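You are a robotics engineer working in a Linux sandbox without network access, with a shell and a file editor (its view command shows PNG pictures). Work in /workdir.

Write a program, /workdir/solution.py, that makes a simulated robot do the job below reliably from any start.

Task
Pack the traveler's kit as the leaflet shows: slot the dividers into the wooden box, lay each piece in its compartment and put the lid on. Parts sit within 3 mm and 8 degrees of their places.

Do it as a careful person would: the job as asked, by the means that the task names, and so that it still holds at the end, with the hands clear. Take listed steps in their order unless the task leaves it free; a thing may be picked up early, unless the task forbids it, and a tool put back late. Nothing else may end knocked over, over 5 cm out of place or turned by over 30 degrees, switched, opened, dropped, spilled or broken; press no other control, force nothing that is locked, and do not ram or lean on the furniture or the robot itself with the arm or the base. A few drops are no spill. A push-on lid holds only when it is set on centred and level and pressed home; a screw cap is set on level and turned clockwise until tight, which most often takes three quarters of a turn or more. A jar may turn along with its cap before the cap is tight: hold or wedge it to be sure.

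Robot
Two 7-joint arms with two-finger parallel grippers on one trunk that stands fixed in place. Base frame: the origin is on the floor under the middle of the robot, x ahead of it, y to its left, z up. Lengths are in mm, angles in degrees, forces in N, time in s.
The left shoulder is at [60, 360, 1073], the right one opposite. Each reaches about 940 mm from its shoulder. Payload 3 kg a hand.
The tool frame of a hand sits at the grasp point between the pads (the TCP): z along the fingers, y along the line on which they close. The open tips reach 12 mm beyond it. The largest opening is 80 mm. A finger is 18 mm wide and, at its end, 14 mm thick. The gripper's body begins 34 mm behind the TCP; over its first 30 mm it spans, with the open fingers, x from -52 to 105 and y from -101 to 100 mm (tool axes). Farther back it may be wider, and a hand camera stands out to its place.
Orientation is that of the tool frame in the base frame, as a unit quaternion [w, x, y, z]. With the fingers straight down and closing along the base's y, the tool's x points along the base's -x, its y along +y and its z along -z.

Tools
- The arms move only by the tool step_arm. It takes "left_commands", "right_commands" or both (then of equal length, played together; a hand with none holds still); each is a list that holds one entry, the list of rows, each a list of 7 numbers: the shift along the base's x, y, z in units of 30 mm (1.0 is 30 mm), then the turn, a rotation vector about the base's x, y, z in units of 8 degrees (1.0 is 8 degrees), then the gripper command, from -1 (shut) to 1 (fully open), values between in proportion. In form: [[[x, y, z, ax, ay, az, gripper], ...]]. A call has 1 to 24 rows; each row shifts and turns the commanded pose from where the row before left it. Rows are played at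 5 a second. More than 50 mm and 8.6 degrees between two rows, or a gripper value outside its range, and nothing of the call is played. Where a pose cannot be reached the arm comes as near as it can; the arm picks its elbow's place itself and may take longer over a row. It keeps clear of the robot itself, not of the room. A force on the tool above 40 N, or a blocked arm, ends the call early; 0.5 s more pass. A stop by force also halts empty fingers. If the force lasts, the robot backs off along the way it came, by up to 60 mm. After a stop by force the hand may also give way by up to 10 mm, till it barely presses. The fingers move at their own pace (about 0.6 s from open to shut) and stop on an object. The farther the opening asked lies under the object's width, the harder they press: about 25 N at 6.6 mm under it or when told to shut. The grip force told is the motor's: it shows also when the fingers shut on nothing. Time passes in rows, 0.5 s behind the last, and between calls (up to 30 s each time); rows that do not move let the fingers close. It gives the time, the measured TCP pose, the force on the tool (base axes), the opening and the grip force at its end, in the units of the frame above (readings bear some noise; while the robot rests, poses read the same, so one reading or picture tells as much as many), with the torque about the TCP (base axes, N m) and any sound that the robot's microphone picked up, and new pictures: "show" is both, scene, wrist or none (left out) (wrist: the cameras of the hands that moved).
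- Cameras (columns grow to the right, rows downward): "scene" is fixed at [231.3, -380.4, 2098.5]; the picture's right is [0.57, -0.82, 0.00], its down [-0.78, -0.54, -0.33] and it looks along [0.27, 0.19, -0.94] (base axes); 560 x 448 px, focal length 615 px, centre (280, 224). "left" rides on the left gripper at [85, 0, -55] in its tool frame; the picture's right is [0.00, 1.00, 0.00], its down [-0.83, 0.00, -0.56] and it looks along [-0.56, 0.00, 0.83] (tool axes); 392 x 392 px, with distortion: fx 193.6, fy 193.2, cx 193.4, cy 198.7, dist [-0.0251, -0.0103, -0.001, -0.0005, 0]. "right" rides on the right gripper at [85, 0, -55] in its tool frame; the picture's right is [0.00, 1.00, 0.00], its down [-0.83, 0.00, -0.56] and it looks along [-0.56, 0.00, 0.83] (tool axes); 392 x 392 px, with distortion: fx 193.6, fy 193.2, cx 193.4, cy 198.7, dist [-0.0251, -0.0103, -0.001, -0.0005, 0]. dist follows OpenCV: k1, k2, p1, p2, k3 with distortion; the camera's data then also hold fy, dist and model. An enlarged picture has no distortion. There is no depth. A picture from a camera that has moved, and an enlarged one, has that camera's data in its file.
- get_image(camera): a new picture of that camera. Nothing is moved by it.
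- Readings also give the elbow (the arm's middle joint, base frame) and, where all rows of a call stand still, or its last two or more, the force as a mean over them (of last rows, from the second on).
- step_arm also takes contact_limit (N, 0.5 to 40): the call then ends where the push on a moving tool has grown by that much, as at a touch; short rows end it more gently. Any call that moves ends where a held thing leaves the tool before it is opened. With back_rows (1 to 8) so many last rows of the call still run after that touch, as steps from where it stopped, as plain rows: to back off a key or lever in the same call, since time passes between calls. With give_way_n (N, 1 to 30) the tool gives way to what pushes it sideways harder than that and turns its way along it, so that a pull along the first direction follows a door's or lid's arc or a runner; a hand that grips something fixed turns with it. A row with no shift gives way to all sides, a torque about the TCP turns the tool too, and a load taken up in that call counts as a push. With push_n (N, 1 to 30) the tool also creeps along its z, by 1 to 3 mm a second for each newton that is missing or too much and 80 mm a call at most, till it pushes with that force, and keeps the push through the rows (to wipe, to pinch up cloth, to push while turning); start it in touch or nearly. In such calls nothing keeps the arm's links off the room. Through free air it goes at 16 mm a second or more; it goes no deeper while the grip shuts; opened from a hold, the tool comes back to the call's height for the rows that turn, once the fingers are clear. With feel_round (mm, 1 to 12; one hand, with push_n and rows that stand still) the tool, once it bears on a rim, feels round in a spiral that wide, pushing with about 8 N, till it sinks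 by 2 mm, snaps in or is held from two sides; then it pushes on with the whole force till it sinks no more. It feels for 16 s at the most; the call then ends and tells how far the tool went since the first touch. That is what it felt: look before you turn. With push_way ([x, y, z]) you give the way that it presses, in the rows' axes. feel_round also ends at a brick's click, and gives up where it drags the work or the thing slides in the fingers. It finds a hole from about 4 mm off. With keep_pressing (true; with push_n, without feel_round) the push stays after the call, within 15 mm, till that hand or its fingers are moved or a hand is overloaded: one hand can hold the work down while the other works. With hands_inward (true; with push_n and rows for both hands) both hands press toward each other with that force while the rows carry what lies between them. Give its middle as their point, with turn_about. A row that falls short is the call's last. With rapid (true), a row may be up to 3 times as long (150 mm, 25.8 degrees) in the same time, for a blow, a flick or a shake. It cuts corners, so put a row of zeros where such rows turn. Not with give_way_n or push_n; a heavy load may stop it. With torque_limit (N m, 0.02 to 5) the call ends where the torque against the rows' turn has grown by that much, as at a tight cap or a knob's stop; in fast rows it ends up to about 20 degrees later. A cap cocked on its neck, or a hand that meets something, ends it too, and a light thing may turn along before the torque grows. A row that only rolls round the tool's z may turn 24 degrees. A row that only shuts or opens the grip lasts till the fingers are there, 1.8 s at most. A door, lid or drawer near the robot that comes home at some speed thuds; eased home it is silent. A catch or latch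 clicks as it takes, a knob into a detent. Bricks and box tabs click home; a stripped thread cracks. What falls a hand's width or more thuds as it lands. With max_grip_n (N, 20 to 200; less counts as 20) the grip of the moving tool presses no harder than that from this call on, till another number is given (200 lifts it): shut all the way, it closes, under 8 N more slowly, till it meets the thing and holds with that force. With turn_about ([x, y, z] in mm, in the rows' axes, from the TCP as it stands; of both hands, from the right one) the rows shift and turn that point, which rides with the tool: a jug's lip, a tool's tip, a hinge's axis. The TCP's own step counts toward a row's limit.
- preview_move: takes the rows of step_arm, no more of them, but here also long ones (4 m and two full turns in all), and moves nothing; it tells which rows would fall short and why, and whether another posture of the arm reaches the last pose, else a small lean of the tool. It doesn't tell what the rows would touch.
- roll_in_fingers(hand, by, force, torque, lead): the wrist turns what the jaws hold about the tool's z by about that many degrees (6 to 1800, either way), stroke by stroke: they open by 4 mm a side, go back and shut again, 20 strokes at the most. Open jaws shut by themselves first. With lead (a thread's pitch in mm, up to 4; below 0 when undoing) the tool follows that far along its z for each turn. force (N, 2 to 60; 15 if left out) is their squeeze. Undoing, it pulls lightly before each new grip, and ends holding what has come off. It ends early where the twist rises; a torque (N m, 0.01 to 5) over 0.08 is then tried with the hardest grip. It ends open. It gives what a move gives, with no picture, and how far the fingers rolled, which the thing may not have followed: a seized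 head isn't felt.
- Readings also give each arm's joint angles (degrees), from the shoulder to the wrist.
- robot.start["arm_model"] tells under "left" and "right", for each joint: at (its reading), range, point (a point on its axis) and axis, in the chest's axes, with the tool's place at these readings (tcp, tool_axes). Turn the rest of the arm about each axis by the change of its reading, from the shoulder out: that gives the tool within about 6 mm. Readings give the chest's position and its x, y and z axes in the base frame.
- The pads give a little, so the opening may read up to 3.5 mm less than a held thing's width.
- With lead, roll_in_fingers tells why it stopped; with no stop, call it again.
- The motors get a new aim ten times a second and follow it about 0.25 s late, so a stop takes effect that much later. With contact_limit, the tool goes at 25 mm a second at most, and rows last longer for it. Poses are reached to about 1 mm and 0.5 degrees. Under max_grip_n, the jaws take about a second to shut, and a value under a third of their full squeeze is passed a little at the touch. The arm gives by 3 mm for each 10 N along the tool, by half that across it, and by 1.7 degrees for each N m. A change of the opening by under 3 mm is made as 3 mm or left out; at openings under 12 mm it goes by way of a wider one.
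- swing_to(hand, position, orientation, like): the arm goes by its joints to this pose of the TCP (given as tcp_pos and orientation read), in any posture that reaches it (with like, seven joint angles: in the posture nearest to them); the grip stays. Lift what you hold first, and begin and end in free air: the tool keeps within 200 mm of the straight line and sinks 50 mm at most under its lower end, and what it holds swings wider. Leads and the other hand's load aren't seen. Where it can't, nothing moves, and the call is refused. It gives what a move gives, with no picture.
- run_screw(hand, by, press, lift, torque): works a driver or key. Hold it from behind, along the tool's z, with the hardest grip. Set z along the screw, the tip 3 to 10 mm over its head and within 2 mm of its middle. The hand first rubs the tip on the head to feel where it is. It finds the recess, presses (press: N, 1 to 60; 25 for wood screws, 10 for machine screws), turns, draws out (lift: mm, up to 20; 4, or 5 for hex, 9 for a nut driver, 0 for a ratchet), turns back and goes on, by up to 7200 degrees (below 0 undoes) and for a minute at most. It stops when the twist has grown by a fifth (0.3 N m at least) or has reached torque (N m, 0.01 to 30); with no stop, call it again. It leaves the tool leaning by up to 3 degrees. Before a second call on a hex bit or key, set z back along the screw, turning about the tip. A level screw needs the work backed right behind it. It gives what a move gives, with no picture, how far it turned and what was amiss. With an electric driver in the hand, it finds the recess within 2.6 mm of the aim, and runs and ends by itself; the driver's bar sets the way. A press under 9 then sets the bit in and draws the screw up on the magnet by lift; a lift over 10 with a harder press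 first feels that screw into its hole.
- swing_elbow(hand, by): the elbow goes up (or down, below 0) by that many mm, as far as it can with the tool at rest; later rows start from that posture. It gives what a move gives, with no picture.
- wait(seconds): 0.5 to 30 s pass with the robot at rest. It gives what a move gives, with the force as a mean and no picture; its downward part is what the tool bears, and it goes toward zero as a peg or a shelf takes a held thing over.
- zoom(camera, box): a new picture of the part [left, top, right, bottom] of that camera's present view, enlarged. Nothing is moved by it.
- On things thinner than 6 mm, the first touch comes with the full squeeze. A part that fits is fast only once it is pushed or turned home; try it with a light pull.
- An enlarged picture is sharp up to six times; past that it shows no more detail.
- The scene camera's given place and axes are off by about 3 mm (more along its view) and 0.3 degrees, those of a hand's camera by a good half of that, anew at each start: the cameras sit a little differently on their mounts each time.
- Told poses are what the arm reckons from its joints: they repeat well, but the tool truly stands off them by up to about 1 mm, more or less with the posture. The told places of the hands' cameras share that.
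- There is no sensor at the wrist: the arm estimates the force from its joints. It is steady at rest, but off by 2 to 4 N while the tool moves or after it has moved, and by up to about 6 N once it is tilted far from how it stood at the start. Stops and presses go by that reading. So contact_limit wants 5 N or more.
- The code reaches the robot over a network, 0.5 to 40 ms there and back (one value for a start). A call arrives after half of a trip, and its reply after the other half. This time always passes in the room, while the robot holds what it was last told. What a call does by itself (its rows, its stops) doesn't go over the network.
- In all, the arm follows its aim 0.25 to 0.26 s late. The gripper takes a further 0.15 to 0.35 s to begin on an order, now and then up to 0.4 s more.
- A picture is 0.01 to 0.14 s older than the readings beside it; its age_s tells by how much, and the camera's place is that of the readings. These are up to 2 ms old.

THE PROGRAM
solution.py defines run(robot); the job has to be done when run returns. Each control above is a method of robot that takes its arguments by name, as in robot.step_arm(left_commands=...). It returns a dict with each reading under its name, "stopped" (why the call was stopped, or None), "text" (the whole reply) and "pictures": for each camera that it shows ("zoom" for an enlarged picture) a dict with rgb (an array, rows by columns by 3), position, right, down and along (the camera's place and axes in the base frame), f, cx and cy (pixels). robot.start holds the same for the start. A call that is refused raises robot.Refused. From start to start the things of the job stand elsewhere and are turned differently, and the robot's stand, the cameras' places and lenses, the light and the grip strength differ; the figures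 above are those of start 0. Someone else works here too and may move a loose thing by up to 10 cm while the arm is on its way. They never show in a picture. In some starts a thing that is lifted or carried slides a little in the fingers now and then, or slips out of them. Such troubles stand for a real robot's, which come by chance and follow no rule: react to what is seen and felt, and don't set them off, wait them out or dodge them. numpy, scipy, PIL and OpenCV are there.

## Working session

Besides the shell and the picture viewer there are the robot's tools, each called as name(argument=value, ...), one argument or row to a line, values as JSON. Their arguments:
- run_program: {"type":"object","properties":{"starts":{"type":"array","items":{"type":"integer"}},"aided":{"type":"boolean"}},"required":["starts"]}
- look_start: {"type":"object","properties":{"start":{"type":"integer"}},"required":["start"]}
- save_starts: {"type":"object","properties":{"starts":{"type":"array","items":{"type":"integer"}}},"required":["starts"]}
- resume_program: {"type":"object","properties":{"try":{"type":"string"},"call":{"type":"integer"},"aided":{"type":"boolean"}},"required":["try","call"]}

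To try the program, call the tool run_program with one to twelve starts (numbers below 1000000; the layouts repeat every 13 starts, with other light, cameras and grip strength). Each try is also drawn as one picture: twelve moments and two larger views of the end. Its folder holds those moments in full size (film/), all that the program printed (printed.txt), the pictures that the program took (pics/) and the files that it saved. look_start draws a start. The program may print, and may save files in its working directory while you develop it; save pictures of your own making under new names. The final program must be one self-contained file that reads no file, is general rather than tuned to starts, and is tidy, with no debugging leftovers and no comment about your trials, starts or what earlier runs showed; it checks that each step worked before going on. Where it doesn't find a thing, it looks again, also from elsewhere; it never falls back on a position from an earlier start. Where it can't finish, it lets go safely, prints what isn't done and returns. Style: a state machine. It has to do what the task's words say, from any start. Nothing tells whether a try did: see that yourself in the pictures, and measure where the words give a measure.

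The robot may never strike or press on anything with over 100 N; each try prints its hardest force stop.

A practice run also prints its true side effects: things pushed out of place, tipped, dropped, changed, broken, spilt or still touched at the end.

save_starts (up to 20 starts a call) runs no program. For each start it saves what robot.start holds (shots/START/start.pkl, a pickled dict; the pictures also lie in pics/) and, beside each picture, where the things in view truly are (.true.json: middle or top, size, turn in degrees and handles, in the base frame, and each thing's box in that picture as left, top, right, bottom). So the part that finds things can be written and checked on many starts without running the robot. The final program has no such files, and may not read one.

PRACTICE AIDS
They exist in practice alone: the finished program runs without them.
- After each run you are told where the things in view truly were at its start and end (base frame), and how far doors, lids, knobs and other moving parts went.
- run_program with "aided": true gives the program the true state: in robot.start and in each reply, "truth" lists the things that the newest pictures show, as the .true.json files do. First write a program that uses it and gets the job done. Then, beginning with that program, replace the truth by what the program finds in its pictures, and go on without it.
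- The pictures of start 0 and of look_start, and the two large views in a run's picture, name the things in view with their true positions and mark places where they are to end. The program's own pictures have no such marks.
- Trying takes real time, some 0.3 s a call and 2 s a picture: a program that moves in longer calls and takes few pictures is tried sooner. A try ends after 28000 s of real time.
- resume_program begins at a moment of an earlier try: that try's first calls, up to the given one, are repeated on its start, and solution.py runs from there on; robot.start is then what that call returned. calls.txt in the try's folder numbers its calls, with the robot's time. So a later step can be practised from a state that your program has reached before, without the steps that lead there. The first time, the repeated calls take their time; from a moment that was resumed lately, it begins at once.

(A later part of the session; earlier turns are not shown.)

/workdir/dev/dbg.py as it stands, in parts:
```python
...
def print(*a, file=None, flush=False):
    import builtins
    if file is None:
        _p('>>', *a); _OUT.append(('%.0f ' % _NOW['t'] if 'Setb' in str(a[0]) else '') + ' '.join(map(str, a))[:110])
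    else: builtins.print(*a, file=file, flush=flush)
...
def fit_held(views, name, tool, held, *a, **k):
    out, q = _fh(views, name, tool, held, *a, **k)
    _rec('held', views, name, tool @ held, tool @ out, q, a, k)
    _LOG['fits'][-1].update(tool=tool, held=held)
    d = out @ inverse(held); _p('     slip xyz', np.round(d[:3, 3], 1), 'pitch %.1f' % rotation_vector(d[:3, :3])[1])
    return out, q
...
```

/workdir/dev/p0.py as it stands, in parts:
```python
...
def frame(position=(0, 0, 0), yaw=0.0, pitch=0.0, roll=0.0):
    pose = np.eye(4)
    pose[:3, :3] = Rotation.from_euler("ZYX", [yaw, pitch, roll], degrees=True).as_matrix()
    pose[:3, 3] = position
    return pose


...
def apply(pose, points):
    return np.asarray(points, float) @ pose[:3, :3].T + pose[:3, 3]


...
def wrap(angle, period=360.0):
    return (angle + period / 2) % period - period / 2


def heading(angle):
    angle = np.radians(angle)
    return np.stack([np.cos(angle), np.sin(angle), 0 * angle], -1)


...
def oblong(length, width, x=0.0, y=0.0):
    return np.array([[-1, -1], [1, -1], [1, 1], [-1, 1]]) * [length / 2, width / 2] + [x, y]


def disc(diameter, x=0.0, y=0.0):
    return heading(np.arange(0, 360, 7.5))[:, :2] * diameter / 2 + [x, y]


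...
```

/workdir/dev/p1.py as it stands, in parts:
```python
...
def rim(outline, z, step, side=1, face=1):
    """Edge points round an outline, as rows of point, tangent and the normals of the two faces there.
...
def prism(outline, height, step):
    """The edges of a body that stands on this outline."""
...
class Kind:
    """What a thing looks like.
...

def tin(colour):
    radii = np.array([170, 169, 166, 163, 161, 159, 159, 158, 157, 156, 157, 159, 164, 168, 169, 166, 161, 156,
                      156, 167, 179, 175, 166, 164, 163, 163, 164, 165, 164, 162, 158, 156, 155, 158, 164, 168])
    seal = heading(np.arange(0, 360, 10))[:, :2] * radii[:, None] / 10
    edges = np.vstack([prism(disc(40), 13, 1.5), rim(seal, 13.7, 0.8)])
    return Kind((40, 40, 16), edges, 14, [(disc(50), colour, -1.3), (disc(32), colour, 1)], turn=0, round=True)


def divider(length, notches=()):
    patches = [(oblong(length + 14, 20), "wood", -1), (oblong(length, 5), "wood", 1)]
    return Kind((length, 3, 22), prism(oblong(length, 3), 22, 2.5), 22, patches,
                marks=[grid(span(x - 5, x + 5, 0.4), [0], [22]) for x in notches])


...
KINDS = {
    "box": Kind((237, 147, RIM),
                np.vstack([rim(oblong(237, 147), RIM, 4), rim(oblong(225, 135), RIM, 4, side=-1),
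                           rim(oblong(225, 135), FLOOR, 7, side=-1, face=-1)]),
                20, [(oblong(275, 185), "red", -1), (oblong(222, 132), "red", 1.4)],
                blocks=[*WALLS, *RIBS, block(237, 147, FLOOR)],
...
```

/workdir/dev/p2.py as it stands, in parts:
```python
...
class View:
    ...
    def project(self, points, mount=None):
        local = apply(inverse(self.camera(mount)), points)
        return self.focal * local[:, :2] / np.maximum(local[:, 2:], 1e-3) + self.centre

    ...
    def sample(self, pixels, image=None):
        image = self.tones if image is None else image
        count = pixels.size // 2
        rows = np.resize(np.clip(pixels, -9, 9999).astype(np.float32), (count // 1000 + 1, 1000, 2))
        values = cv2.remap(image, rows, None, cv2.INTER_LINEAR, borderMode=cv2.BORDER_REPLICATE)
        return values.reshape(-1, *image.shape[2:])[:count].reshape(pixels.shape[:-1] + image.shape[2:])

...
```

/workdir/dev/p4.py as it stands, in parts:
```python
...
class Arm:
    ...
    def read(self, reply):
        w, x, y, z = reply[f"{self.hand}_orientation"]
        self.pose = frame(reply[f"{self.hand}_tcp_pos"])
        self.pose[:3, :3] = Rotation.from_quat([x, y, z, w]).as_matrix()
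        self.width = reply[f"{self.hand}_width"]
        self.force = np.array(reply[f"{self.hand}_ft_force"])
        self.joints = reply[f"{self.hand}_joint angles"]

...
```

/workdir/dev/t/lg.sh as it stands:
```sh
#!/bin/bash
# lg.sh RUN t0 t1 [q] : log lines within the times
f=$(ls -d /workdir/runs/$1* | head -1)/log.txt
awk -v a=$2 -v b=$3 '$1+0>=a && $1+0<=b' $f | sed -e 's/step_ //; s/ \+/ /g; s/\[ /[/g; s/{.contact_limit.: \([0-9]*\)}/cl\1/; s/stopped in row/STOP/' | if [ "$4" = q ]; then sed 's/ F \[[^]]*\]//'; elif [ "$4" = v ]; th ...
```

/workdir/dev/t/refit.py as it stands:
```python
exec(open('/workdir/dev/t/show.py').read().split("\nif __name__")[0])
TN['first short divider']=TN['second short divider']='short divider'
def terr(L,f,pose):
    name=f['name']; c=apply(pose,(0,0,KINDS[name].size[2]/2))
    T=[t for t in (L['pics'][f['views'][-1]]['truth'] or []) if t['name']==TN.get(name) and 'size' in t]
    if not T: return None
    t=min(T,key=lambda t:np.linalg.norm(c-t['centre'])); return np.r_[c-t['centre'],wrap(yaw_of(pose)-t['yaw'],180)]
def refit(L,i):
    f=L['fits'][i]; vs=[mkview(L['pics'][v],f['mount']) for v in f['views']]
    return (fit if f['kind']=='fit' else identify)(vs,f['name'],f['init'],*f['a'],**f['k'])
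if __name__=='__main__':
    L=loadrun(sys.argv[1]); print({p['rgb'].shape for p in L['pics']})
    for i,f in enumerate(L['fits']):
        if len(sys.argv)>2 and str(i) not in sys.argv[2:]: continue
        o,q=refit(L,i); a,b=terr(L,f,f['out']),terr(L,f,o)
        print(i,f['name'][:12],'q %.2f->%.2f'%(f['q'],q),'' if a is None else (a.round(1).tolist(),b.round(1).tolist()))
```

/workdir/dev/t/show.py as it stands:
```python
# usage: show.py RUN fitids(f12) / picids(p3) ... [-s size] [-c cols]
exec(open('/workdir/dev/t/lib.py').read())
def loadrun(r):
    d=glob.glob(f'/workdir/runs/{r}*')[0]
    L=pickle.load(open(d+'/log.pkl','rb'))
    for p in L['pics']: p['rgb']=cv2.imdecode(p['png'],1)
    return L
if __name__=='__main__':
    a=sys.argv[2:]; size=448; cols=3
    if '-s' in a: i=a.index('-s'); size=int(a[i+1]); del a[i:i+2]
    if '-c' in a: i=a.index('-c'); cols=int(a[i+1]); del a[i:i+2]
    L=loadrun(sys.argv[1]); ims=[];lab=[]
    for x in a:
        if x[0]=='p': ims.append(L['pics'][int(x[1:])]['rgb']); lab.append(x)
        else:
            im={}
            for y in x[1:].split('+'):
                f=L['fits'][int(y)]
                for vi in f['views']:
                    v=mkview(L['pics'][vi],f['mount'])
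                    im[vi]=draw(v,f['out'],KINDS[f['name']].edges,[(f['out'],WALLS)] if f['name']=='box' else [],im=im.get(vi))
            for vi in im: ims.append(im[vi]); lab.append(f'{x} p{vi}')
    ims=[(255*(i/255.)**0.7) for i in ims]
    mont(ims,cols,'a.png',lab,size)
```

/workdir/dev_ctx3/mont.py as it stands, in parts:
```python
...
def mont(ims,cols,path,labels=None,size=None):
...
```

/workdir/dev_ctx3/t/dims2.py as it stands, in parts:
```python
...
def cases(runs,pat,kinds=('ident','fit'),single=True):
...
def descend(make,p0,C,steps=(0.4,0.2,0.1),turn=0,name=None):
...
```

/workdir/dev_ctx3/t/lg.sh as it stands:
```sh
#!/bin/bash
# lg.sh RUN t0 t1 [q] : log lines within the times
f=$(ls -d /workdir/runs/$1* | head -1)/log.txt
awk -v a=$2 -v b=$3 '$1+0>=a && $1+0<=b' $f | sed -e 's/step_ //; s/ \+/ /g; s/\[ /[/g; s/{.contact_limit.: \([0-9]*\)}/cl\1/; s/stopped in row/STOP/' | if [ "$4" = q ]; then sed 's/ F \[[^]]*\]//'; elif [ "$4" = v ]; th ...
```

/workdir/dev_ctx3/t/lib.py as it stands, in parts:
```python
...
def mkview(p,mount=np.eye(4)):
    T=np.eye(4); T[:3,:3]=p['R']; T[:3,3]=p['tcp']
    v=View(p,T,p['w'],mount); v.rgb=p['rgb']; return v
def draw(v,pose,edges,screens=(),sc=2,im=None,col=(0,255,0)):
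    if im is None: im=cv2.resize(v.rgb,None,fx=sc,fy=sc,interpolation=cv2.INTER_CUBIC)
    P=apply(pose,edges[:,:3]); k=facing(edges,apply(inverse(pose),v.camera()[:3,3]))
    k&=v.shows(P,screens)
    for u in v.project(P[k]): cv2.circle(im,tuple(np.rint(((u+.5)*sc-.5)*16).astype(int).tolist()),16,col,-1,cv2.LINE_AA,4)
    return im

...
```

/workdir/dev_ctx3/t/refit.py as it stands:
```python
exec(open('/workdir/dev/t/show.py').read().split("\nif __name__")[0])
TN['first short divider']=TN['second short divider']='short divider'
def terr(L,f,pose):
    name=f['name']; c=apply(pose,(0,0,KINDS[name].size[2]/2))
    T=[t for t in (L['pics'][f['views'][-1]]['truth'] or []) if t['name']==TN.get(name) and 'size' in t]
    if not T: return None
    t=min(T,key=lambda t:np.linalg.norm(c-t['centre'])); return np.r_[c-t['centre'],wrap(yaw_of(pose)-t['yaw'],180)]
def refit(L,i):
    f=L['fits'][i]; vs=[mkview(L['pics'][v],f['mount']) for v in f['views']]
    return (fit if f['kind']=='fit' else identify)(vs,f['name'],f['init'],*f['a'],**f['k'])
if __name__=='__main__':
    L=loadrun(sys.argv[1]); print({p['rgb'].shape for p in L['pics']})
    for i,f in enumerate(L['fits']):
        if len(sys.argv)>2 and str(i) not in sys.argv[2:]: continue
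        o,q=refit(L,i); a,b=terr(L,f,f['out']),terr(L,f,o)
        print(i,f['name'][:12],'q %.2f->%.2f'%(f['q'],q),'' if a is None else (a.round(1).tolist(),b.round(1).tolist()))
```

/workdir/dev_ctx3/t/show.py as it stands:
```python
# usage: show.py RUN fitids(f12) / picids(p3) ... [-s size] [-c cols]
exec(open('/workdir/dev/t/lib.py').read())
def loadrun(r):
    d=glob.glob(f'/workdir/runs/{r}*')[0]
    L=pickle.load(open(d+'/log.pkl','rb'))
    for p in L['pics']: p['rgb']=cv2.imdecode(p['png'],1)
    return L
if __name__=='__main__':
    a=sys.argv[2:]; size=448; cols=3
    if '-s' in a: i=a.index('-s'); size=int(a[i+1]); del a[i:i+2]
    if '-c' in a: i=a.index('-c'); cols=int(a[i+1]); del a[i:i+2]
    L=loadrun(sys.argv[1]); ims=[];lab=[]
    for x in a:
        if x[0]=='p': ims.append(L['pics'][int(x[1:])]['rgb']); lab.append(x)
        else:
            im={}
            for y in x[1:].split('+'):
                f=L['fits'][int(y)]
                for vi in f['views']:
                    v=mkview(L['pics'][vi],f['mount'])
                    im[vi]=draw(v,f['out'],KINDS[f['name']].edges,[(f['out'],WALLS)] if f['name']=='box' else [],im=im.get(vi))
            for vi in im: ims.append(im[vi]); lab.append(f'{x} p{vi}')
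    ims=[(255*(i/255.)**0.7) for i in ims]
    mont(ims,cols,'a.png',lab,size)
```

```bash
cd /workdir && for r in 016_start1 016_start9 016_start4; do echo == $r; grep "off \|SETB\|push_n\|slip" runs/$r/log.txt | sed -e 's/ \+/ /g; s/ q \[[^]]*\]//' | cut -c1-110 | awk '{printf "%s | ", $0} END {print ""}' | sed 's/slip xyz/s/g; s/pitch/p/g; s/divider/d/g' | cut -c1-2300; done
```

```text
== 016_start1
 100.6 s [-0.4 0.1 -0.9] p 0.6 |  107.4 s [ 0.1 -0.5 3.6] p 4.1 |  127.0 off long d [-2.1 -0.7 6.4] 0.6 lean 3.3 |  139.7 s [-0.4 -0.1 3.7] p 3.8 |  143.6 s [0.3 0.4 0.2] p 0.5 |  157.0 #111 step_ r n8 [768.0, -194.3, 772.9] yaw 124.5 lean 0.4 w 2.1 F [-7.5, -3.2, 22.4] {'push_n': 22, 'pu |  167.9 off long d [-1.8 2.3 7. ] -0.7 lean 3.2 |  180.6 s [-1. -0.4 2.8] p 2.5 |  184.4 s [1.2 0.5 0.9] p 1.7 |  197.7 #149 step_ r n8 [763.6, -198.5, 773.3] yaw 128.3 lean 1.7 w 2.1 F [-4.1, -1.4, 21.7] {'push_n': 22, 'pu |  209.1 off long d [-2.3 1.8 5.3] -0.5 lean 4.3 |  221.8 s [ 0.8 -0.1 -0.2] p 2.9 |  226.2 s [-0.3 0. 0.7] p 0.9 |  239.8 #188 step_ r n8 [760.3, -202.2, 771.8] yaw 132.4 lean 6.0 w 2.3 F [-6.5, -2.3, 21.4] {'push_n': 22, 'pu |  251.7 off long d [-2.1 2. 5.9] -0.4 lean 3.9 |  264.3 s [-0.5 -0.1 0.9] p 2.9 |  268.8 s [0.2 0.3 0.3] p 0.2 |  292.6 #237 step_ r n8 [756.9, -215.1, 773.1] yaw 139.7 lean 6.0 w 2.2 F [-5.5, -3.2, 21.2] {'push_n': 22, 'pu |  304.4 off long d [-2.3 1. 3.1] -1.4 lean 4.6 |  317.7 s [ 0.6 -0.2 -1.3] p 4.1 |  321.4 s [0.4 0.4 0.6] p 0.3 |  334.0 #275 step_ r n8 [753.5, -218.2, 769.9] yaw 142.6 lean 6.2 w 2.4 F [-8.1, -0.8, 21.5] {'push_n': 22, 'pu |  345.9 off long d [-1.7 0.8 7.4] -1.5 lean 3.2 |  358.2 s [-0. -0.5 3.4] p 2.5 |  361.9 s [0.5 0.3 0.8] p 1.3 |  361.9 SETBACK the long d is not seen in the fingers |  433.7 SETBACK the long d was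 not found |  479.9 SETBACK the long d was not found |  525.7 SETBACK the long d was not found |  572.6 SETBACK the long d was not found |  618.7 SETBACK the long d was not found |  664.6 SETBACK the long d was not found | 
== 016_start9
 84.3 s [-0.2 0.9 -1.8] p 0.0 |  94.9 s [ 0.5 -1.2 -1.3] p -0.4 |  116.7 off long d [-1.7 0.7 5.7] -0.7 lean 2.9 |  127.4 s [-0.9 0.8 1.6] p -4.7 |  131.5 s [ 0.4 -0.1 0.6] p 0.0 |  144.7 #110 step_ r n8 [751.2, -144.1, 773.5] yaw 98.8 lean 0.4 w 1.9 F [-8.0, -0.6, 21.5] {'push_n': 22, 'pus |  153.2 off long d [ 0.4 -0.4 -3. ] -1.6 lean 1.2 |  163.8 s [-0.3 0.4 -1. ] p 0.9 |  171.4 s [ 0.2 0.2 -0.2] p 0.4 |  184.9 #144 step_ r n8 [777.6, -158.4, 777.9] yaw 10.2 lean 0.5 w 2.3 F [-7.9, -0.4, 20.9] {'push_n': 22, 'pus |  191.5 off first short d [-0.5 -0.3 7.2] -0.2 lean 0.7 |  200.2 s [-2. 0.4 -6.1] p 2.1 |  204.5 s [-0.4 0. 2.6] p 2.3 |  218.1 #178 step_ r n8 [776.1, -159.3, 778.5] yaw 10.9 lean 8.8 w 2.3 F [-3.2, -0.2, 19.5] {'push_n': 22, 'pus |  224.9 off first short d [1.2 0.2 4.3] 0.2 lean 1.5 |  236.4 s [-0.1 0.7 -4.3] p -2.2 |  244.3 s [ 0.6 -0.5 3.3] p 3.2 |  258.0 #214 step_ r n8 [765.5, -89.8, 777.2] yaw 10.3 lean 3.5 w 2.3 F [-9.4, -3.3, 21.3] {'push_n': 22, 'push |  265.6 off second short d [-0.7 -0.5 6.9] -0.3 lean 0.6 |  273.3 s [-0.6 0.1 -7.3] p 1.5 |  277.5 s [ 1.2 -0. 3.5] p 3.3 |  291.6 #248 step_ r n8 [766.4, -89.9, 773.3] yaw 9.2 lean 3.7 w 2.3 F [-7.0, -3.6, 21.0] {'push_n': 22, 'push_ |  297.8 off second short d [-0.8 -0.6 5.5] -0.5 lean 0.2 |  305.7 s [ 0.2 0.3 -2.3] p 7.6 |  309.9 s [-0.4 0.5 -0.3] p 0.1 |  309.9 SETBACK the box is not where it was |  323.9 SETBACK the box was not found |  338.0 SETBACK the box was not found |  352.4 SETBACK the box was not found |  367.6 SETBACK the box was not found |  382.8 SETBACK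 the box was not found |  397.4 SETBACK the box was not found | 
== 016_start4
 57.6 s [-0.3 0.1 -0.8] p -0.1 |  64.0 s [ 0.1 -0.5 3.5] p 3.2 |  76.8 #61 step_ r n8 [740.9, -248.3, 781.0] yaw 89.3 lean 3.4 w 2.7 F [-3.6, -1.3, 17.5] {'push_n': 22, 'push_ |  86.5 off long d [ 0.3 0.3 -0.2] -0.1 lean 0.5 |  98.8 s [-0.2 -0.2 -0.3] p 0.4 |  106.8 s [-0.2 0.2 -4.4] p -4.1 |  120.5 #99 step_ r n8 [761.8, -181.2, 767.1] yaw -1.3 lean 3.4 w 2.7 F [-3.1, -1.3, 20.0] {'push_n': 22, 'push |  126.9 off first short d [0.1 0.5 0.3] -0.2 lean 0.0 |  138.0 s [ 0.1 0.2 -1. ] p -0.3 |  146.2 s [-0.2 -0.6 0.6] p 0.7 |  161.5 off second short d [-0.1 0.3 1.6] 0.2 lean 0.2 |  215.5 s [ 1.6 0. -2. ] p -2.6 |  224.3 s [-0.3 0.6 -0.2] p -0.4 |  237.8 off bee tin [-1. 0.6 0. ] 1.7 lean 0.0 |  259.7 s [ 1.7 0.2 -1.7] p -0.8 |  266.1 s [ 0.1 -0.1 -0. ] p 0.1 |  280.1 off tree tin [0.8 0.7 0. ] -3.2 lean 0.0 |  294.5 s [-2.1 -0. 1.8] p -1.0 |  303.3 s [-0.6 0.4 -0.1] p -0.2 |  316.3 off teal tape [0.2 0.2 0. ] -0.0 lean 0.0 |  402.4 s [-1.7 0.2 1.2] p -0.3 |  414.1 s [-0.7 0.4 -0.6] p -0.1 |  428.1 off stamp box [0.4 0.5 0. ] -0.2 lean 0.0 |  466.1 s [-0.9 0.2 0.3] p -0.2 |  477.9 s [ 1.3 -0.1 -0.1] p 0.0 |  492.8 off pink tickets [1.5 0.4 0. ] 0.3 lean 0.0 |  501.1 s [-0.1 -0. 0.3] p -0.3 |  509.4 s [-0.1 0.7 0. ] p 0.0 |  523.7 off manila tags [-0.7 0.4 0. ] -0.1 lean 0.0 |  533.2 s [-2.8 0.3 1.7] p -1.1 |  539.2 s [ 0.4 -0.4 0.1] p -0.0 |  550.9 off red tape [-0.7 -0.6 0. ] -0.0 lean 0.0 |  560.6 s [-0.6 0. -0.2] p -1.6 |  564.8 s [-0.5 -0.3 0.6] p -1.2 |  577.9 off key [-0.2 1.8 0. ] -0.5 lean 0.0 |  579.4 off red tape [-0.1 -0.7 0. ] 0.0 lean 0.0 |  581.0 off manila tags [-0.5 0.3 0. ] -0.1 lean 0.0 |  582.6 off pink tickets [1.5 0. 0. ] 0.2 lean 0.0 |  584.1 off stamp box [0.5 0.2 0. ] -0.2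 lean 0.0 |  585.6 off tree tin [1.1 0.9 0. ] -3.2 lean 0.0 |  588.6 off bee tin [-0.7 0.1 0. ] 1.2 lean 0.0 |  603.8 s [-0.3 0.8 0. ] p -0.1 |  612.9 s [-0.2 0.1 0.2] p 0.0 | 
```

```bash
cd /workdir && for r in 016_start1 016_start4; do grep "held[0-9]* .*divider" runs/$r/log.txt | head -6 | sed -e 's/ \+/ /g' | cut -c1-150; done; grep -m2 "held[0-9]* .*divider" runs/016_start4/log.txt | awk '{print $2}' | sed 's/held/f/' | xargs python3 dev/t/show.py 016_start4 -s 400
```

```text
 100.6 held20 long divider v[12, 13, 14] q0.83 [670.8 137.1 744.6] -79.0/0.7 moved [-0.1 -0.2 0.6] 0.1 err [-0.2 1.2 0.6] 0.0 tilt 0
 107.4 held21 long divider v[15, 16, 17] q0.96 [ 748.7 -150.5 802.2] -77.9/4.5 moved [ 1.7 0.5 -5.5] -0.0 err [-0.5 0.3 -4.8] 0.1 tilt 0
 139.7 held28 long divider v[24, 25, 26] q1.00 [ 753.9 -169.6 745.9] -57.6/0.5 moved [ 1.2 0.1 -5.4] 0.1 err [-1.1 1.4 0.9] -0.6 tilt 1
 143.6 held29 long divider v[27, 28, 29] q0.92 [ 749.1 -151.1 801.7] -77.4/4.2 moved [ 0.5 -0.3 -0.5] -0.1 err [-1. 0.6 0.7] -0.4 tilt 3
 180.6 held36 long divider v[36, 37, 38] q0.96 [ 753.5 -172. 748.1] -56.2/0.7 moved [-0. 0.4 -3.9] -0.1 err [-1.4 0.9 3.1] -0.2 tilt 1
 184.4 held37 long divider v[39, 40, 41] q0.66 [ 744.6 -156.9 801.3] -73.9/4.2 moved [ 2. -0.4 -1.8] -0.0 err [ 0.4 -0.1 2.2] -0.9 tilt 4
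 57.6 held17 long divider v[9, 10, 11] q0.71 [682.9 69.4 744.9] -88.3/0.1 moved [-0.3 -0.1 0.9] 0.1 err [-0.1 -0.6 0.9] -0.3 tilt 0
 64.0 held18 long divider v[12, 13, 14] q0.92 [ 746.8 -202.2 802.9] -110.3/3.0 moved [ 1.4 0.5 -4.9] 0.2 err [-0.1 -0.7 -4.1] -0.3 tilt 0
 98.8 held25 first short divider v[21, 22, 23] q1.00 [614.8 67.2 744.4] 91.8/0.4 moved [-0. -0.2 0.4] 0.1 err [-0.2 -0.8 0.4] 179.8 tilt 0
 106.8 held26 first short divider v[24, 25, 26] q0.91 [ 763.2 -167. 810.9] 25.3/3.8 moved [1.9 0.2 3.1] -0.0 err [0.6 0.6 3.9] -179.7 tilt 0
 138.0 held33 second short divider v[33, 34, 35] q0.98 [648.5 68.3 744.9] 91.9/0.3 moved [0. 0.1 0.9] 0.2 err [-0.5 -0.7 0.9] 179.9 tilt 0
 146.2 held34 second short divider v[36, 37, 38] q0.98 [ 760.2 -241.3 807.9] 25.0/0.5 moved [-0. -0.6 -0.3] -0.1 err [ 0.3 -0.3 0.9] -180.0 tilt 0
```

View /workdir/view/a.png

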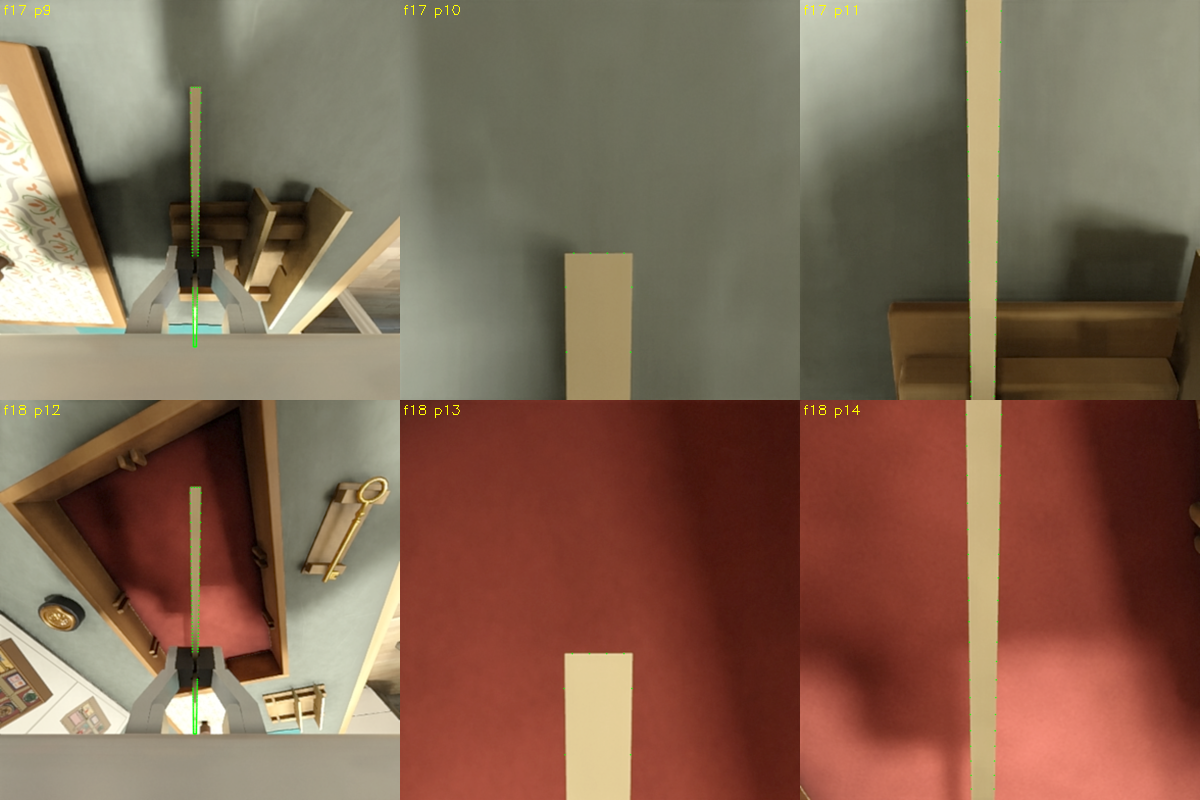

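```bash
cd /workdir && ls runs/016_start4 runs/016_start4/film; cat runs/016_start4/printed.txt | head -5; tail -3 runs/016_start4/calls.txt | cut -c1-200; grep "bee tin" runs/016_start3/log.txt | grep -v STATE | sed -e 's/ \+/ /g' | cut -c1-150; W=140 dev/t/lg.sh 016_start3 780 812 | grep "#"
```

```text
runs/016_start4:
calls.txt
film
film.png
log.pkl
log.txt
pics
printed.txt
solution.py

runs/016_start4/film:
00_0s.png
01_23s.png
02_59s.png
03_82s.png
04_120s.png
05_153s.png
06_213s.png
07_264s.png
08_366s.png
09_451s.png
10_589s.png
11_638s.png

pics 127 cpu 27
526 634.0 s zoom
527 635.2 s step_arm
528 637.5 s step_arm
 34.4 fit13 bee tin v[0, 1, 2] q0.53 [ 901.9 -205.7 740. ] 0.0/0.0 moved [1.9 0.3 0. ] 0.0 err [-0.1 0.3 0. ] 170.0 tilt 0
 250.2 fit65 bee tin v[68, 69, 70] q0.52 [ 901.5 -205.8 740. ] 0.0/0.0 moved [1.5 0.2 0. ] 0.0 err [-0.5 0.2 0. ] 170.0 tilt 0
 270.6 fit76 bee tin v[68, 69, 70, 71, 72, 73, 74] q0.54 [ 901.8 -205.9 740. ] 0.0/0.0 moved [1.8 0.1 0. ] 0.0 err [-0.2 0.1 0. ] 170.0 tilt 0
 308.5 fit89 bee tin v[80, 81, 82] q0.48 [ 901.4 -205.6 740. ] 0.0/0.0 moved [1.4 0.4 0. ] 0.0 err [-0.6 0.4 0. ] 170.0 tilt 0
 329.4 fit100 bee tin v[80, 81, 82, 83, 84, 85, 86] q0.50 [ 901.5 -206.1 740. ] 0.0/0.0 moved [ 1.5 -0.1 0. ] 0.0 err [-0.5 -0.1 0. ] 170.0 tilt 0
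 366.6 fit113 bee tin v[92, 93, 94] q0.49 [ 902.1 -205.6 740. ] 0.0/0.0 moved [2.1 0.4 0. ] 0.0 err [0.1 0.4 0. ] 170.0 tilt 0
 387.2 fit124 bee tin v[92, 93, 94, 95, 96, 97, 98] q0.48 [ 901.6 -206.3 740. ] 0.0/0.0 moved [ 1.6 -0.3 0. ] 0.0 err [-0.4 -0.3 0. ] 170.0 tilt 0
 424.3 fit135 bee tin v[99, 100, 101] q0.50 [ 901.7 -205.8 740. ] 0.0/0.0 moved [1.7 0.2 0. ] 0.0 err [-0.3 0.2 0. ] 170.0 tilt 0
 475.3 fit151 bee tin v[112, 113, 114] q0.47 [ 901.7 -205.7 740. ] 0.0/0.0 moved [1.7 0.3 0. ] 0.0 err [-0.3 0.3 0. ] 170.0 tilt 0
 495.8 fit162 bee tin v[112, 113, 114, 115, 116, 117, 118] q0.47 [ 901.2 -206.2 740. ] 0.0/0.0 moved [ 1.2 -0.2 0. ] 0.0 err [-0.8 -0.2 0. ] 170.0 til
 533.2 fit175 bee tin v[124, 125, 126] q0.51 [ 902.1 -205.6 740. ] 0.0/0.0 moved [2.1 0.4 0. ] 0.0 err [0.1 0.4 0. ] 170.0 tilt 0
 553.6 fit186 bee tin v[124, 125, 126, 127, 128, 129, 130] q0.49 [ 901.7 -206.1 740. ] 0.0/0.0 moved [ 1.7 -0.1 0. ] 0.0 err [-0.3 -0.1 0. ] 170.0 til
 590.1 fit199 bee tin v[136, 137, 138] q0.48 [ 901.5 -205.9 740. ] 0.0/0.0 moved [1.5 0.1 0. ] 0.0 err [-0.5 0.1 0. ] 170.0 tilt 0
 611.9 fit210 bee tin v[136, 137, 138, 139, 140, 141, 142] q0.47 [ 901.5 -206.2 740. ] 0.0/0.0 moved [ 1.5 -0.2 0. ] 0.0 err [-0.5 -0.2 0. ] 170.0 til
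 649.5 fit221 bee tin v[143, 144, 145] q0.50 [ 901.7 -206. 740. ] 0.0/0.0 moved [ 1.7 -0. 0. ] 0.0 err [-0.3 -0. 0. ] 170.0 tilt 0
 701.0 ident230 bee tin v[158] q0.68 [ 901.4 -205.5 740. ] -170.7/0.0 moved [-0.3 0.5 0. ] -170.7 err [-0.6 0.5 0. ] -0.7 tilt 0
 714.3 fit231 bee tin v[159] q0.55 [ 900.8 -206.5 740. ] -170.7/0.0 moved [0.7 0.9 0. ] -0.0 err [-1.2 -0.5 0. ] -0.7 tilt 0
 743.9 ident232 bee tin v[160] q0.51 [ 841.7 -418. 740. ] 37.8/0.0 moved [-0.9 -1.2 0. ] -136.6 err [-0.3 1. 0. ] -137.2 tilt 0
 751.9 fit233 bee tin v[161] q0.56 [ 841.4 -417.1 740. ] 37.8/0.0 moved [0.3 1. 0. ] 0.0 err [-0.6 1.9 0. ] -137.2 tilt 0
 756.7 held234 bee tin v[162] q0.44 [ 840.4 -417.3 740.7] 37.8/1.0 moved [-0.5 -0. 0.7] 0.0 err [-0.7 1.6 0.7] -138.2 tilt 0
 767.6 held235 bee tin v[163] q0.36 [745.1 -53.5 814.1] -83.2/1.2 moved [-4.7 -3.2 4.5] -0.0 err [-1.7 2.4 5.1] -138.2 tilt 0
 780.5 fit238 bee tin v[166] q0.35 [751.6 -58.9 745.3] -95.9/0.0 moved [0.9 1.3 0. ] -12.3 err [-0.4 0.1 0.3] -150.9 tilt 0
 780.5 ident239 bee tin v[167] q0.63 [751.2 -58.9 745.3] 54.0/0.0 moved [0.9 0.9 0. ] 137.5 err [-0.8 0.1 0.3] -1.0 tilt 0
 780.5 ident240 bee tin v[167] q0.63 [751.2 -58.9 745.3] 53.7/0.0 moved [-0.8 1.1 0. ] 53.7 err [-0.8 0.1 0.3] -1.3 tilt 0
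 780.5 off bee tin [0.9 0.9 0. ] 137.3 lean 0.0
 816.2 fit242 bee tin v[169] q0.62 [748.5 -57.3 745.6] -82.0/0.0 moved [-1.4 -1.6 0. ] 1.6 err [-0.5 0.7 0.6] 1.0 tilt 0
 816.2 off bee tin [-1.4 -1.6 0. ] 1.6 lean 0.0
 829.7 fit244 bee tin v[171] q0.57 [750.2 -57.6 745.4] -82.6/0.0 moved [-0.8 0. 0. ] 1.0 err [-0.8 0.4 0.4] 1.4 tilt 0
 829.7 off bee tin [-0.8 0. 0. ] 1.0 lean 0.0
 780.5 #560 swing r n0 [764.9, -50.3, 879.8] yaw 23.7 lean 0.1 w 79.9 F [0.3, 0.4, -1.5] 
 786.1 #564 r n13 [758.3, -54.5, 879.9] yaw 106.1 lean 0.2 w 14.3 F [-1.7, 0.0, -1.8] 
 787.1 #565 swing r n0 [758.2, -54.3, 879.7] yaw 106.1 lean 0.4 w 14.3 F [-2.8, 0.5, -0.9] 
 790.2 #566 r n13 [751.1, -58.7, 879.4] yaw -171.2 lean 0.2 w 14.3 F [0.0, 1.5, -2.1] 
 791.3 #567 swing r n0 [750.6, -57.6, 879.9] yaw -171.4 lean 0.3 w 14.3 F [-1.6, 0.8, -1.0] 
 792.4 #568 r n3 [751.2, -59.1, 784.9] yaw -171.4 lean 0.2 w 14.3 F [-3.3, 0.6, -0.2] 
 794.3 #569 r n8 [751.4, -58.8, 773.4] yaw -171.4 lean 0.3 w 14.3 F [-3.1, 1.2, 0.2] cl5 STOP 7 (right hand): the force on the tool changed 
 795.4 #570 r n3 [751.6, -58.7, 773.4] yaw -171.4 lean 0.1 w 14.3 F [-2.9, 1.2, -0.1] cl5 STOP 3 (right hand): the force on the tool changed
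 801.0 #571 r n24 [752.9, -58.9, 773.3] yaw 148.6 lean 0.3 w 14.3 F [-1.5, -2.1, 8.0] {'push_n': 8, 'push_way': [0, 0, -1]} 
 806.3 #572 r n24 [753.0, -58.5, 773.3] yaw 81.5 lean 0.1 w 14.3 F [-1.0, -1.1, 8.2] {'push_n': 8, 'push_way': [0, 0, -1]} 
 810.2 #573 r n17 [752.4, -58.4, 773.3] yaw 51.4 lean 0.3 w 14.3 F [-0.8, -1.6, 8.2] {'push_n': 8, 'push_way': [0, 0, -1]} 
 811.3 #574 r n3 [751.5, -58.5, 780.1] yaw 51.3 lean 0.1 w 14.3 F [-1.9, 0.4, -0.1] 
```

View /workdir/runs/016_start4/film.png

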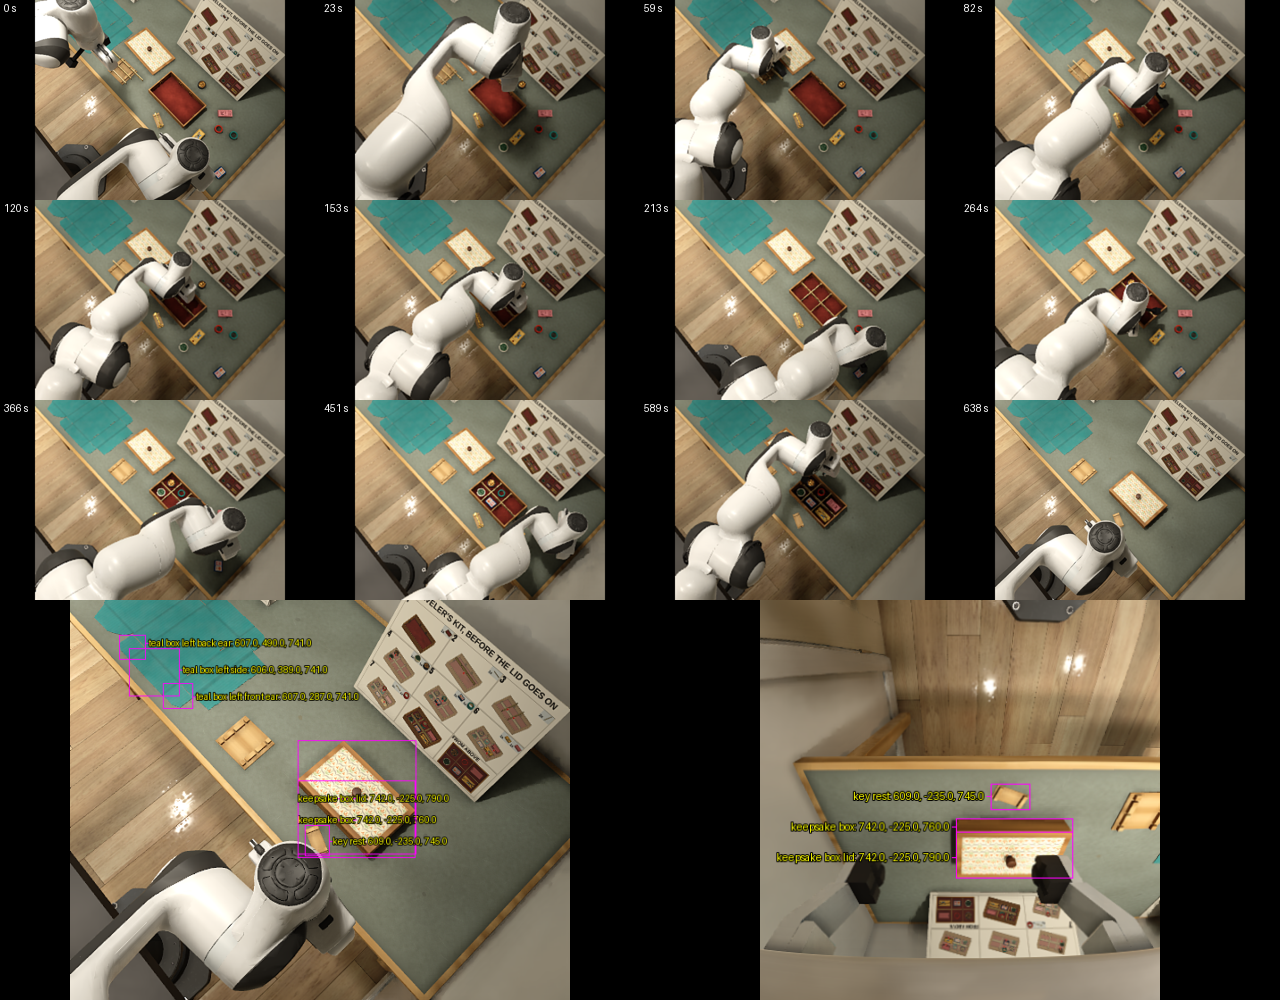

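```bash
cd /workdir && python3 - <<'E'
exec(open('/workdir/dev/t/dims2.py').read().split("\nif __name__")[0])
ims=[];lab=[]
for r in ('016_start3','016_start4','015_start2'):
    L=loadrun(r)
    for i,f in enumerate(L['fits']):
        if 'tin' in f['name'] and len(f['views'])==1 and f['kind']=='ident' and len(ims)<12:
            v=mkview(L['pics'][f['views'][0]],f['mount'])
            ims.append(255*(draw(v,f['out'],KINDS[f['name']].edges[::2])/255.)**0.7); lab.append(f"{r[-1]}:{i} q{f['q']:.2f}")
print(lab); mont(ims[:2]+ims[3:9],4,'a.png',lab[:2]+lab[3:9],330)
E
```

```text
['3:230 q0.68', '3:232 q0.51', '3:239 q0.63', '3:240 q0.63', '3:245 q0.56', '3:247 q0.54', '4:39 q0.62', '4:41 q0.73', '4:48 q0.53', '4:49 q0.53', '4:50 q0.58', '4:117 q0.62']
```

View /workdir/view/a.png

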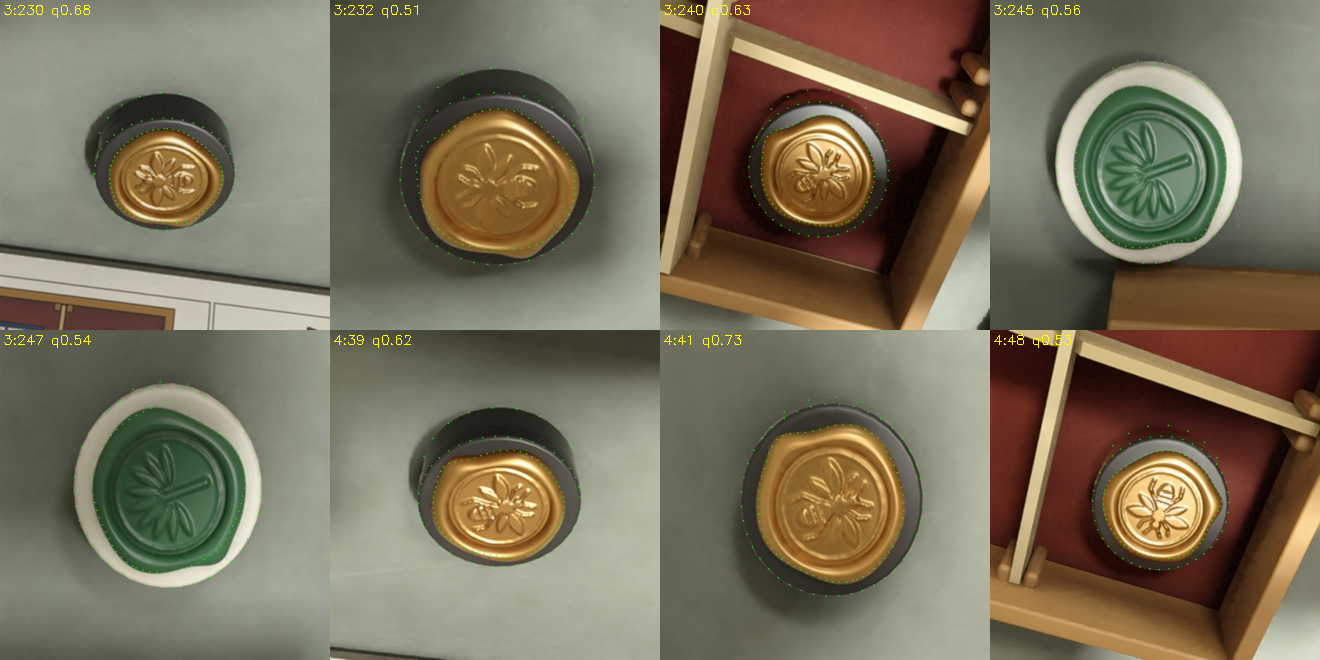

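```bash
cd /workdir && cat > dev/t/seal.py <<'E'
exec(open('/workdir/dev/t/dims2.py').read().split("\nif __name__")[0])
def outline(view,pose,z=14):
    radii=np.arange(13.5,19.2,0.1); ang=np.arange(0,360,3)
    pts=apply(pose,radii[None,:,None]*heading(ang)[:,None]+(0,0,z))
    t=view.sample(view.project(pts.reshape(-1,3))).reshape(len(ang),len(radii),3)
    c=np.linalg.norm(t[...,1:]-view.grey[1:],axis=-1)
    return t,c,radii
if __name__=='__main__':
    runs=[d.split('/')[-1] for d in sorted(glob.glob('/workdir/runs/01[2-6]_*'))]
    C=[]
    for r in runs:
        try: L=loadrun(r)
        except Exception as e: continue
        seen=set()
        for f in L['fits']:
            if 'tin' in f['name'] and len(f['views'])==1 and f['kind'] in('ident','fit') and f['views'][0] not in seen:
                e=terr(L,f,f['out'])
                if e is None or np.abs(e[:2]).max()>3: continue
                seen.add(f['views'][0])
                t=[t for t in L['pics'][f['views'][0]]['truth'] if t['name']==TN[f['name']]][0]
                C.append((L['pics'][f['views'][0]],f,t['yaw'],r))
    print(len(C)); pickle.dump(C,open('/tmp/tins.pkl','wb'))
    ims=[]
    for p,f,y,r in C[::3][:12]:
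        v=mkview(p,f['mount']); t,c,_=outline(v,frame(f['out'][:3,3],y))
        ims.append(cv2.resize(np.uint8(np.clip(c.T*200,0,255)),(480,114)))
    cv2.imwrite('/workdir/view/a.png',np.hstack([np.vstack(ims[:len(ims)//2]),np.vstack(ims[len(ims)//2:len(ims)//2*2])]))
E
python3 dev/t/seal.py
```

```text
45
```

View /workdir/view/a.png

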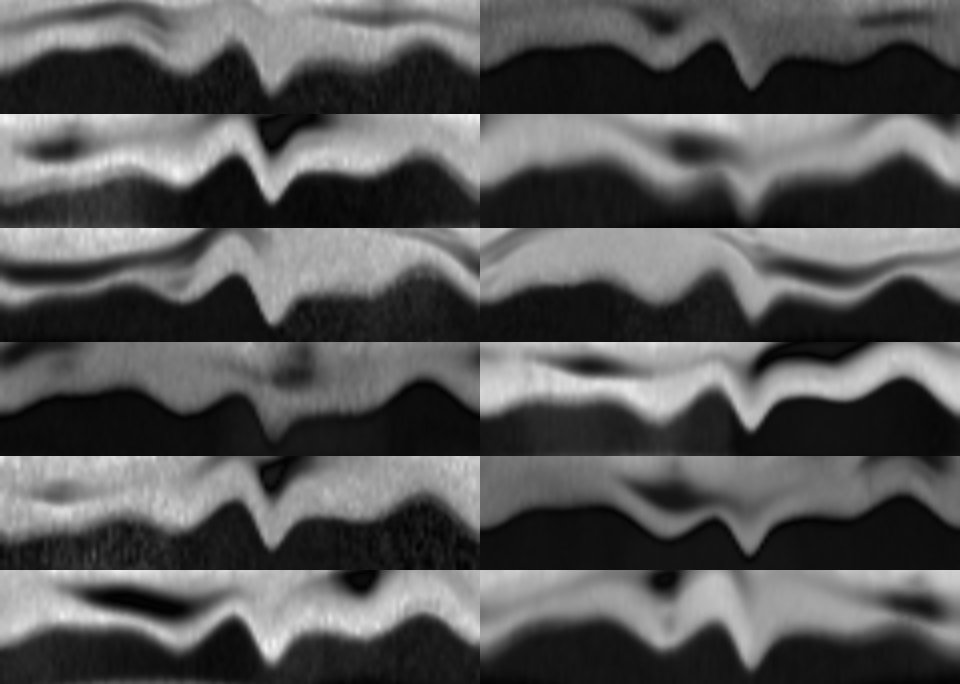

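```bash
cd /workdir && cat > dev/t/seal2.py <<'E'
exec(open('/workdir/dev/t/seal.py').read().split("\nif __name__")[0])
C=pickle.load(open('/tmp/tins.pkl','rb'))
def prof(view,pose):
    radii,ang=np.arange(14,18.8,0.1),np.arange(360)
    pts=apply(pose,(radii[None,:,None]*heading(ang)[:,None]+(0,0,13.7)).reshape(-1,3))
    t=view.sample(view.project(pts)).reshape(360,-1,3)
    c=np.linalg.norm(t[...,1:]-view.grey[1:],axis=-1)
    wax=c>(np.percentile(c,15)+np.percentile(c,85))/2
    return 14+0.1*np.maximum.accumulate(wax[:,::-1],axis=1).sum(1)
def hp(r,k):
    F=np.fft.rfft(r); F[1:k]=0; return np.fft.irfft(F)
P=[]
for p,f,y,r in C:
    v=mkview(p,f['mount']); P.append(prof(v,frame(f['out'][:3,3],y)))
P=np.array(P); M=np.median([hp(p,2)-p.mean() for p in P],axis=0)+np.median(P.mean(1))
print(np.rint(M[::6]*10).astype(int).tolist())
for step in (10,6):
  T=np.interp(np.arange(360),np.arange(0,360,step),np.round(M[::step],1),period=360)
  for k in (3,4,5):
    out=[]
    for p in P:
        a,b=np.fft.rfft(p),np.fft.rfft(T); a[:k]=0;b[:k]=0
        cc=np.fft.irfft(a*b.conj()); i=cc.argmax(); second=cc[(i+30+np.arange(300))%360].max()
        out.append((wrap(i),second/cc[i]))
    out=np.array(out); print(step,k,'sd %.1f max %.0f ratio max %.2f'%(out[:,0].std(),np.abs(out[:,0]).max(),out[:,1].max()))
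print(out[:,0].astype(int).tolist())
E
python3 dev/t/seal2.py
```

```text
[174, 174, 173, 170, 168, 166, 165, 164, 164, 164, 164, 164, 163, 162, 161, 161, 161, 162, 163, 166, 168, 170, 171, 171, 169, 167, 163, 160, 157, 155, 156, 162, 170, 177, 179, 174, 169, 166, 164, 164, 164, 164, 165, 166, 167, 168, 167, 167, 165, 163, 160, 158, 157, 157, 158, 161, 164, 168, 171, 173]
10 3 sd 1.0 max 4 ratio max 0.93
10 4 sd 20.0 max 136 ratio max 0.86
10 5 sd 20.0 max 136 ratio max 0.98
6 3 sd 1.0 max 3 ratio max 0.95
6 4 sd 20.2 max 137 ratio max 0.85
6 5 sd 20.0 max 136 ratio max 0.99
[1, 1, 136, 0, 1, 1, 1, 0, 1, 2, 1, 0, 0, 0, -1, 0, 0, 0, 0, -1, 1, 0, 0, 0, 1, -1, 0, 0, -1, 0, -1, 0, 1, 0, 0, 1, 1, 0, -1, 0, 3, 0, 0, 0, 0]
```

```bash
cd /workdir && python3 - <<'E'
def sub(f,a,b,n=1):
    s=open(f).read(); assert s.count(a)>=1,(f,a); open(f,'w').write(s.replace(a,b,n))
s=open('dev/p1.py').read()
i=s.index('def tin('); j=s.index('def divider')
s=s[:i]+'''SEAL = np.interp(np.arange(360), np.arange(0, 360, 6), [  # a wax seal's radius, degree by degree
    174, 174, 173, 170, 168, 166, 165, 164, 164, 164, 164, 164, 163, 162, 161, 161, 161, 162, 163, 166,
    168, 170, 171, 171, 169, 167, 163, 160, 157, 155, 156, 162, 170, 177, 179, 174, 169, 166, 164, 164,
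    164, 164, 165, 166, 167, 168, 167, 167, 165, 163, 160, 158, 157, 157, 158, 161, 164, 168, 171, 173], period=360) / 10


def tin(colour):
    seal = heading(np.arange(0, 360, 6))[:, :2] * SEAL[::6, None]
    edges = np.vstack([prism(disc(40), 13, 1.5), rim(seal, 13.7, 0.8)])
    return Kind((40, 40, 16), edges, 14, [(disc(50), colour, -1.3), (disc(32), colour, 1)], turn=0, round=True)


'''+s[j:]
open('dev/p1.py','w').write(s)
E
cat > dev/t/dims3.py <<'E'
exec(open('/workdir/dev/t/dims2.py').read().split("\nif __name__")[0])
R=['016_start4','015_start2','014','016_start3']
def cs(pat,n=14):
    C=[c for c in cases(R,pat) if c[1]['q']>0.4]
    C=[c for c in C if 'tin' not in pat or abs(terr(loadrun_c[id(c[0])],c[1],c[1]['out'])[3])<5] if 0 else C
    return C[::max(len(C)//n,1)]
w=sys.argv[1]
if w=='a':
    seal=heading(np.arange(0,360,6))[:,:2]
    descend(lambda d,h,db,b,ds,hs: np.vstack([rim(disc(d),h,1.5),rim(disc(db),b,3,face=-1),rim(seal*(SEAL[::6,None]+ds),hs,0.8)]),[40,13,40,0,0,13.7],cs('tin'),turn=3)
    descend(lambda do,di,h,b: np.vstack([rim(disc(do),h,1.2),rim(disc(do),b,2.4,face=-1),rim(disc(di),h,1.2,side=-1)]),[35.2,25,15,0],cs('tape'))
else:
    descend(lambda l,w,h,a,b,x,hs: np.vstack([prism(oblong(l,w),h,1.5),*[rim(oblong(a,b,s*x),hs,2) for s in (-1,1)]]),[46,33,16,19.3,25.4,10.7,16],cs('stamp',8),turn=2)
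    descend(lambda l,w,h: prism(oblong(l,w),h,1.5),[64,32,16],cs('pink',8),turn=2)
    descend(lambda l,w,h: prism(oblong(l,w),h,1.5),[70,35,15],cs('manila',8),turn=2)
E
(python3 dev/t/dims3.py a > /tmp/a.txt 2>&1 & python3 dev/t/dims3.py b > /tmp/b.txt 2>&1; wait); cat /tmp/a.txt /tmp/b.txt
```

```text
start 0.707 18
0.4 [40.  13.  39.6  0.   0.  13.7] 0.718
0.2 [40.  12.8 39.6  0.   0.  13.7] 0.72
0.1 [40.1 12.8 39.6  0.   0.  13.7] 0.726
start 0.962 13
0.4 [35.2 25.  15.   0. ] 0.962
0.2 [35.2 25.  15.   0. ] 0.962
0.1 [35.2 25.  15.   0. ] 0.962
start 0.851 11
0.4 [46.4 33.  15.6 19.3 25.4 10.7 16. ] 0.914
0.2 [46.4 33.2 15.6 19.1 25.4 10.7 16. ] 0.98
0.1 [46.3 33.2 15.6 19.1 25.4 10.7 16. ] 0.984
start 0.931 9
0.4 [64.  31.6 15.6] 0.939
0.2 [63.8 31.6 15.4] 0.947
0.1 [63.8 31.6 15.4] 0.947
start 0.903 12
0.4 [70.  35.  14.6] 0.909
0.2 [70.  35.  14.6] 0.909
0.1 [70.  35.  14.6] 0.909
```

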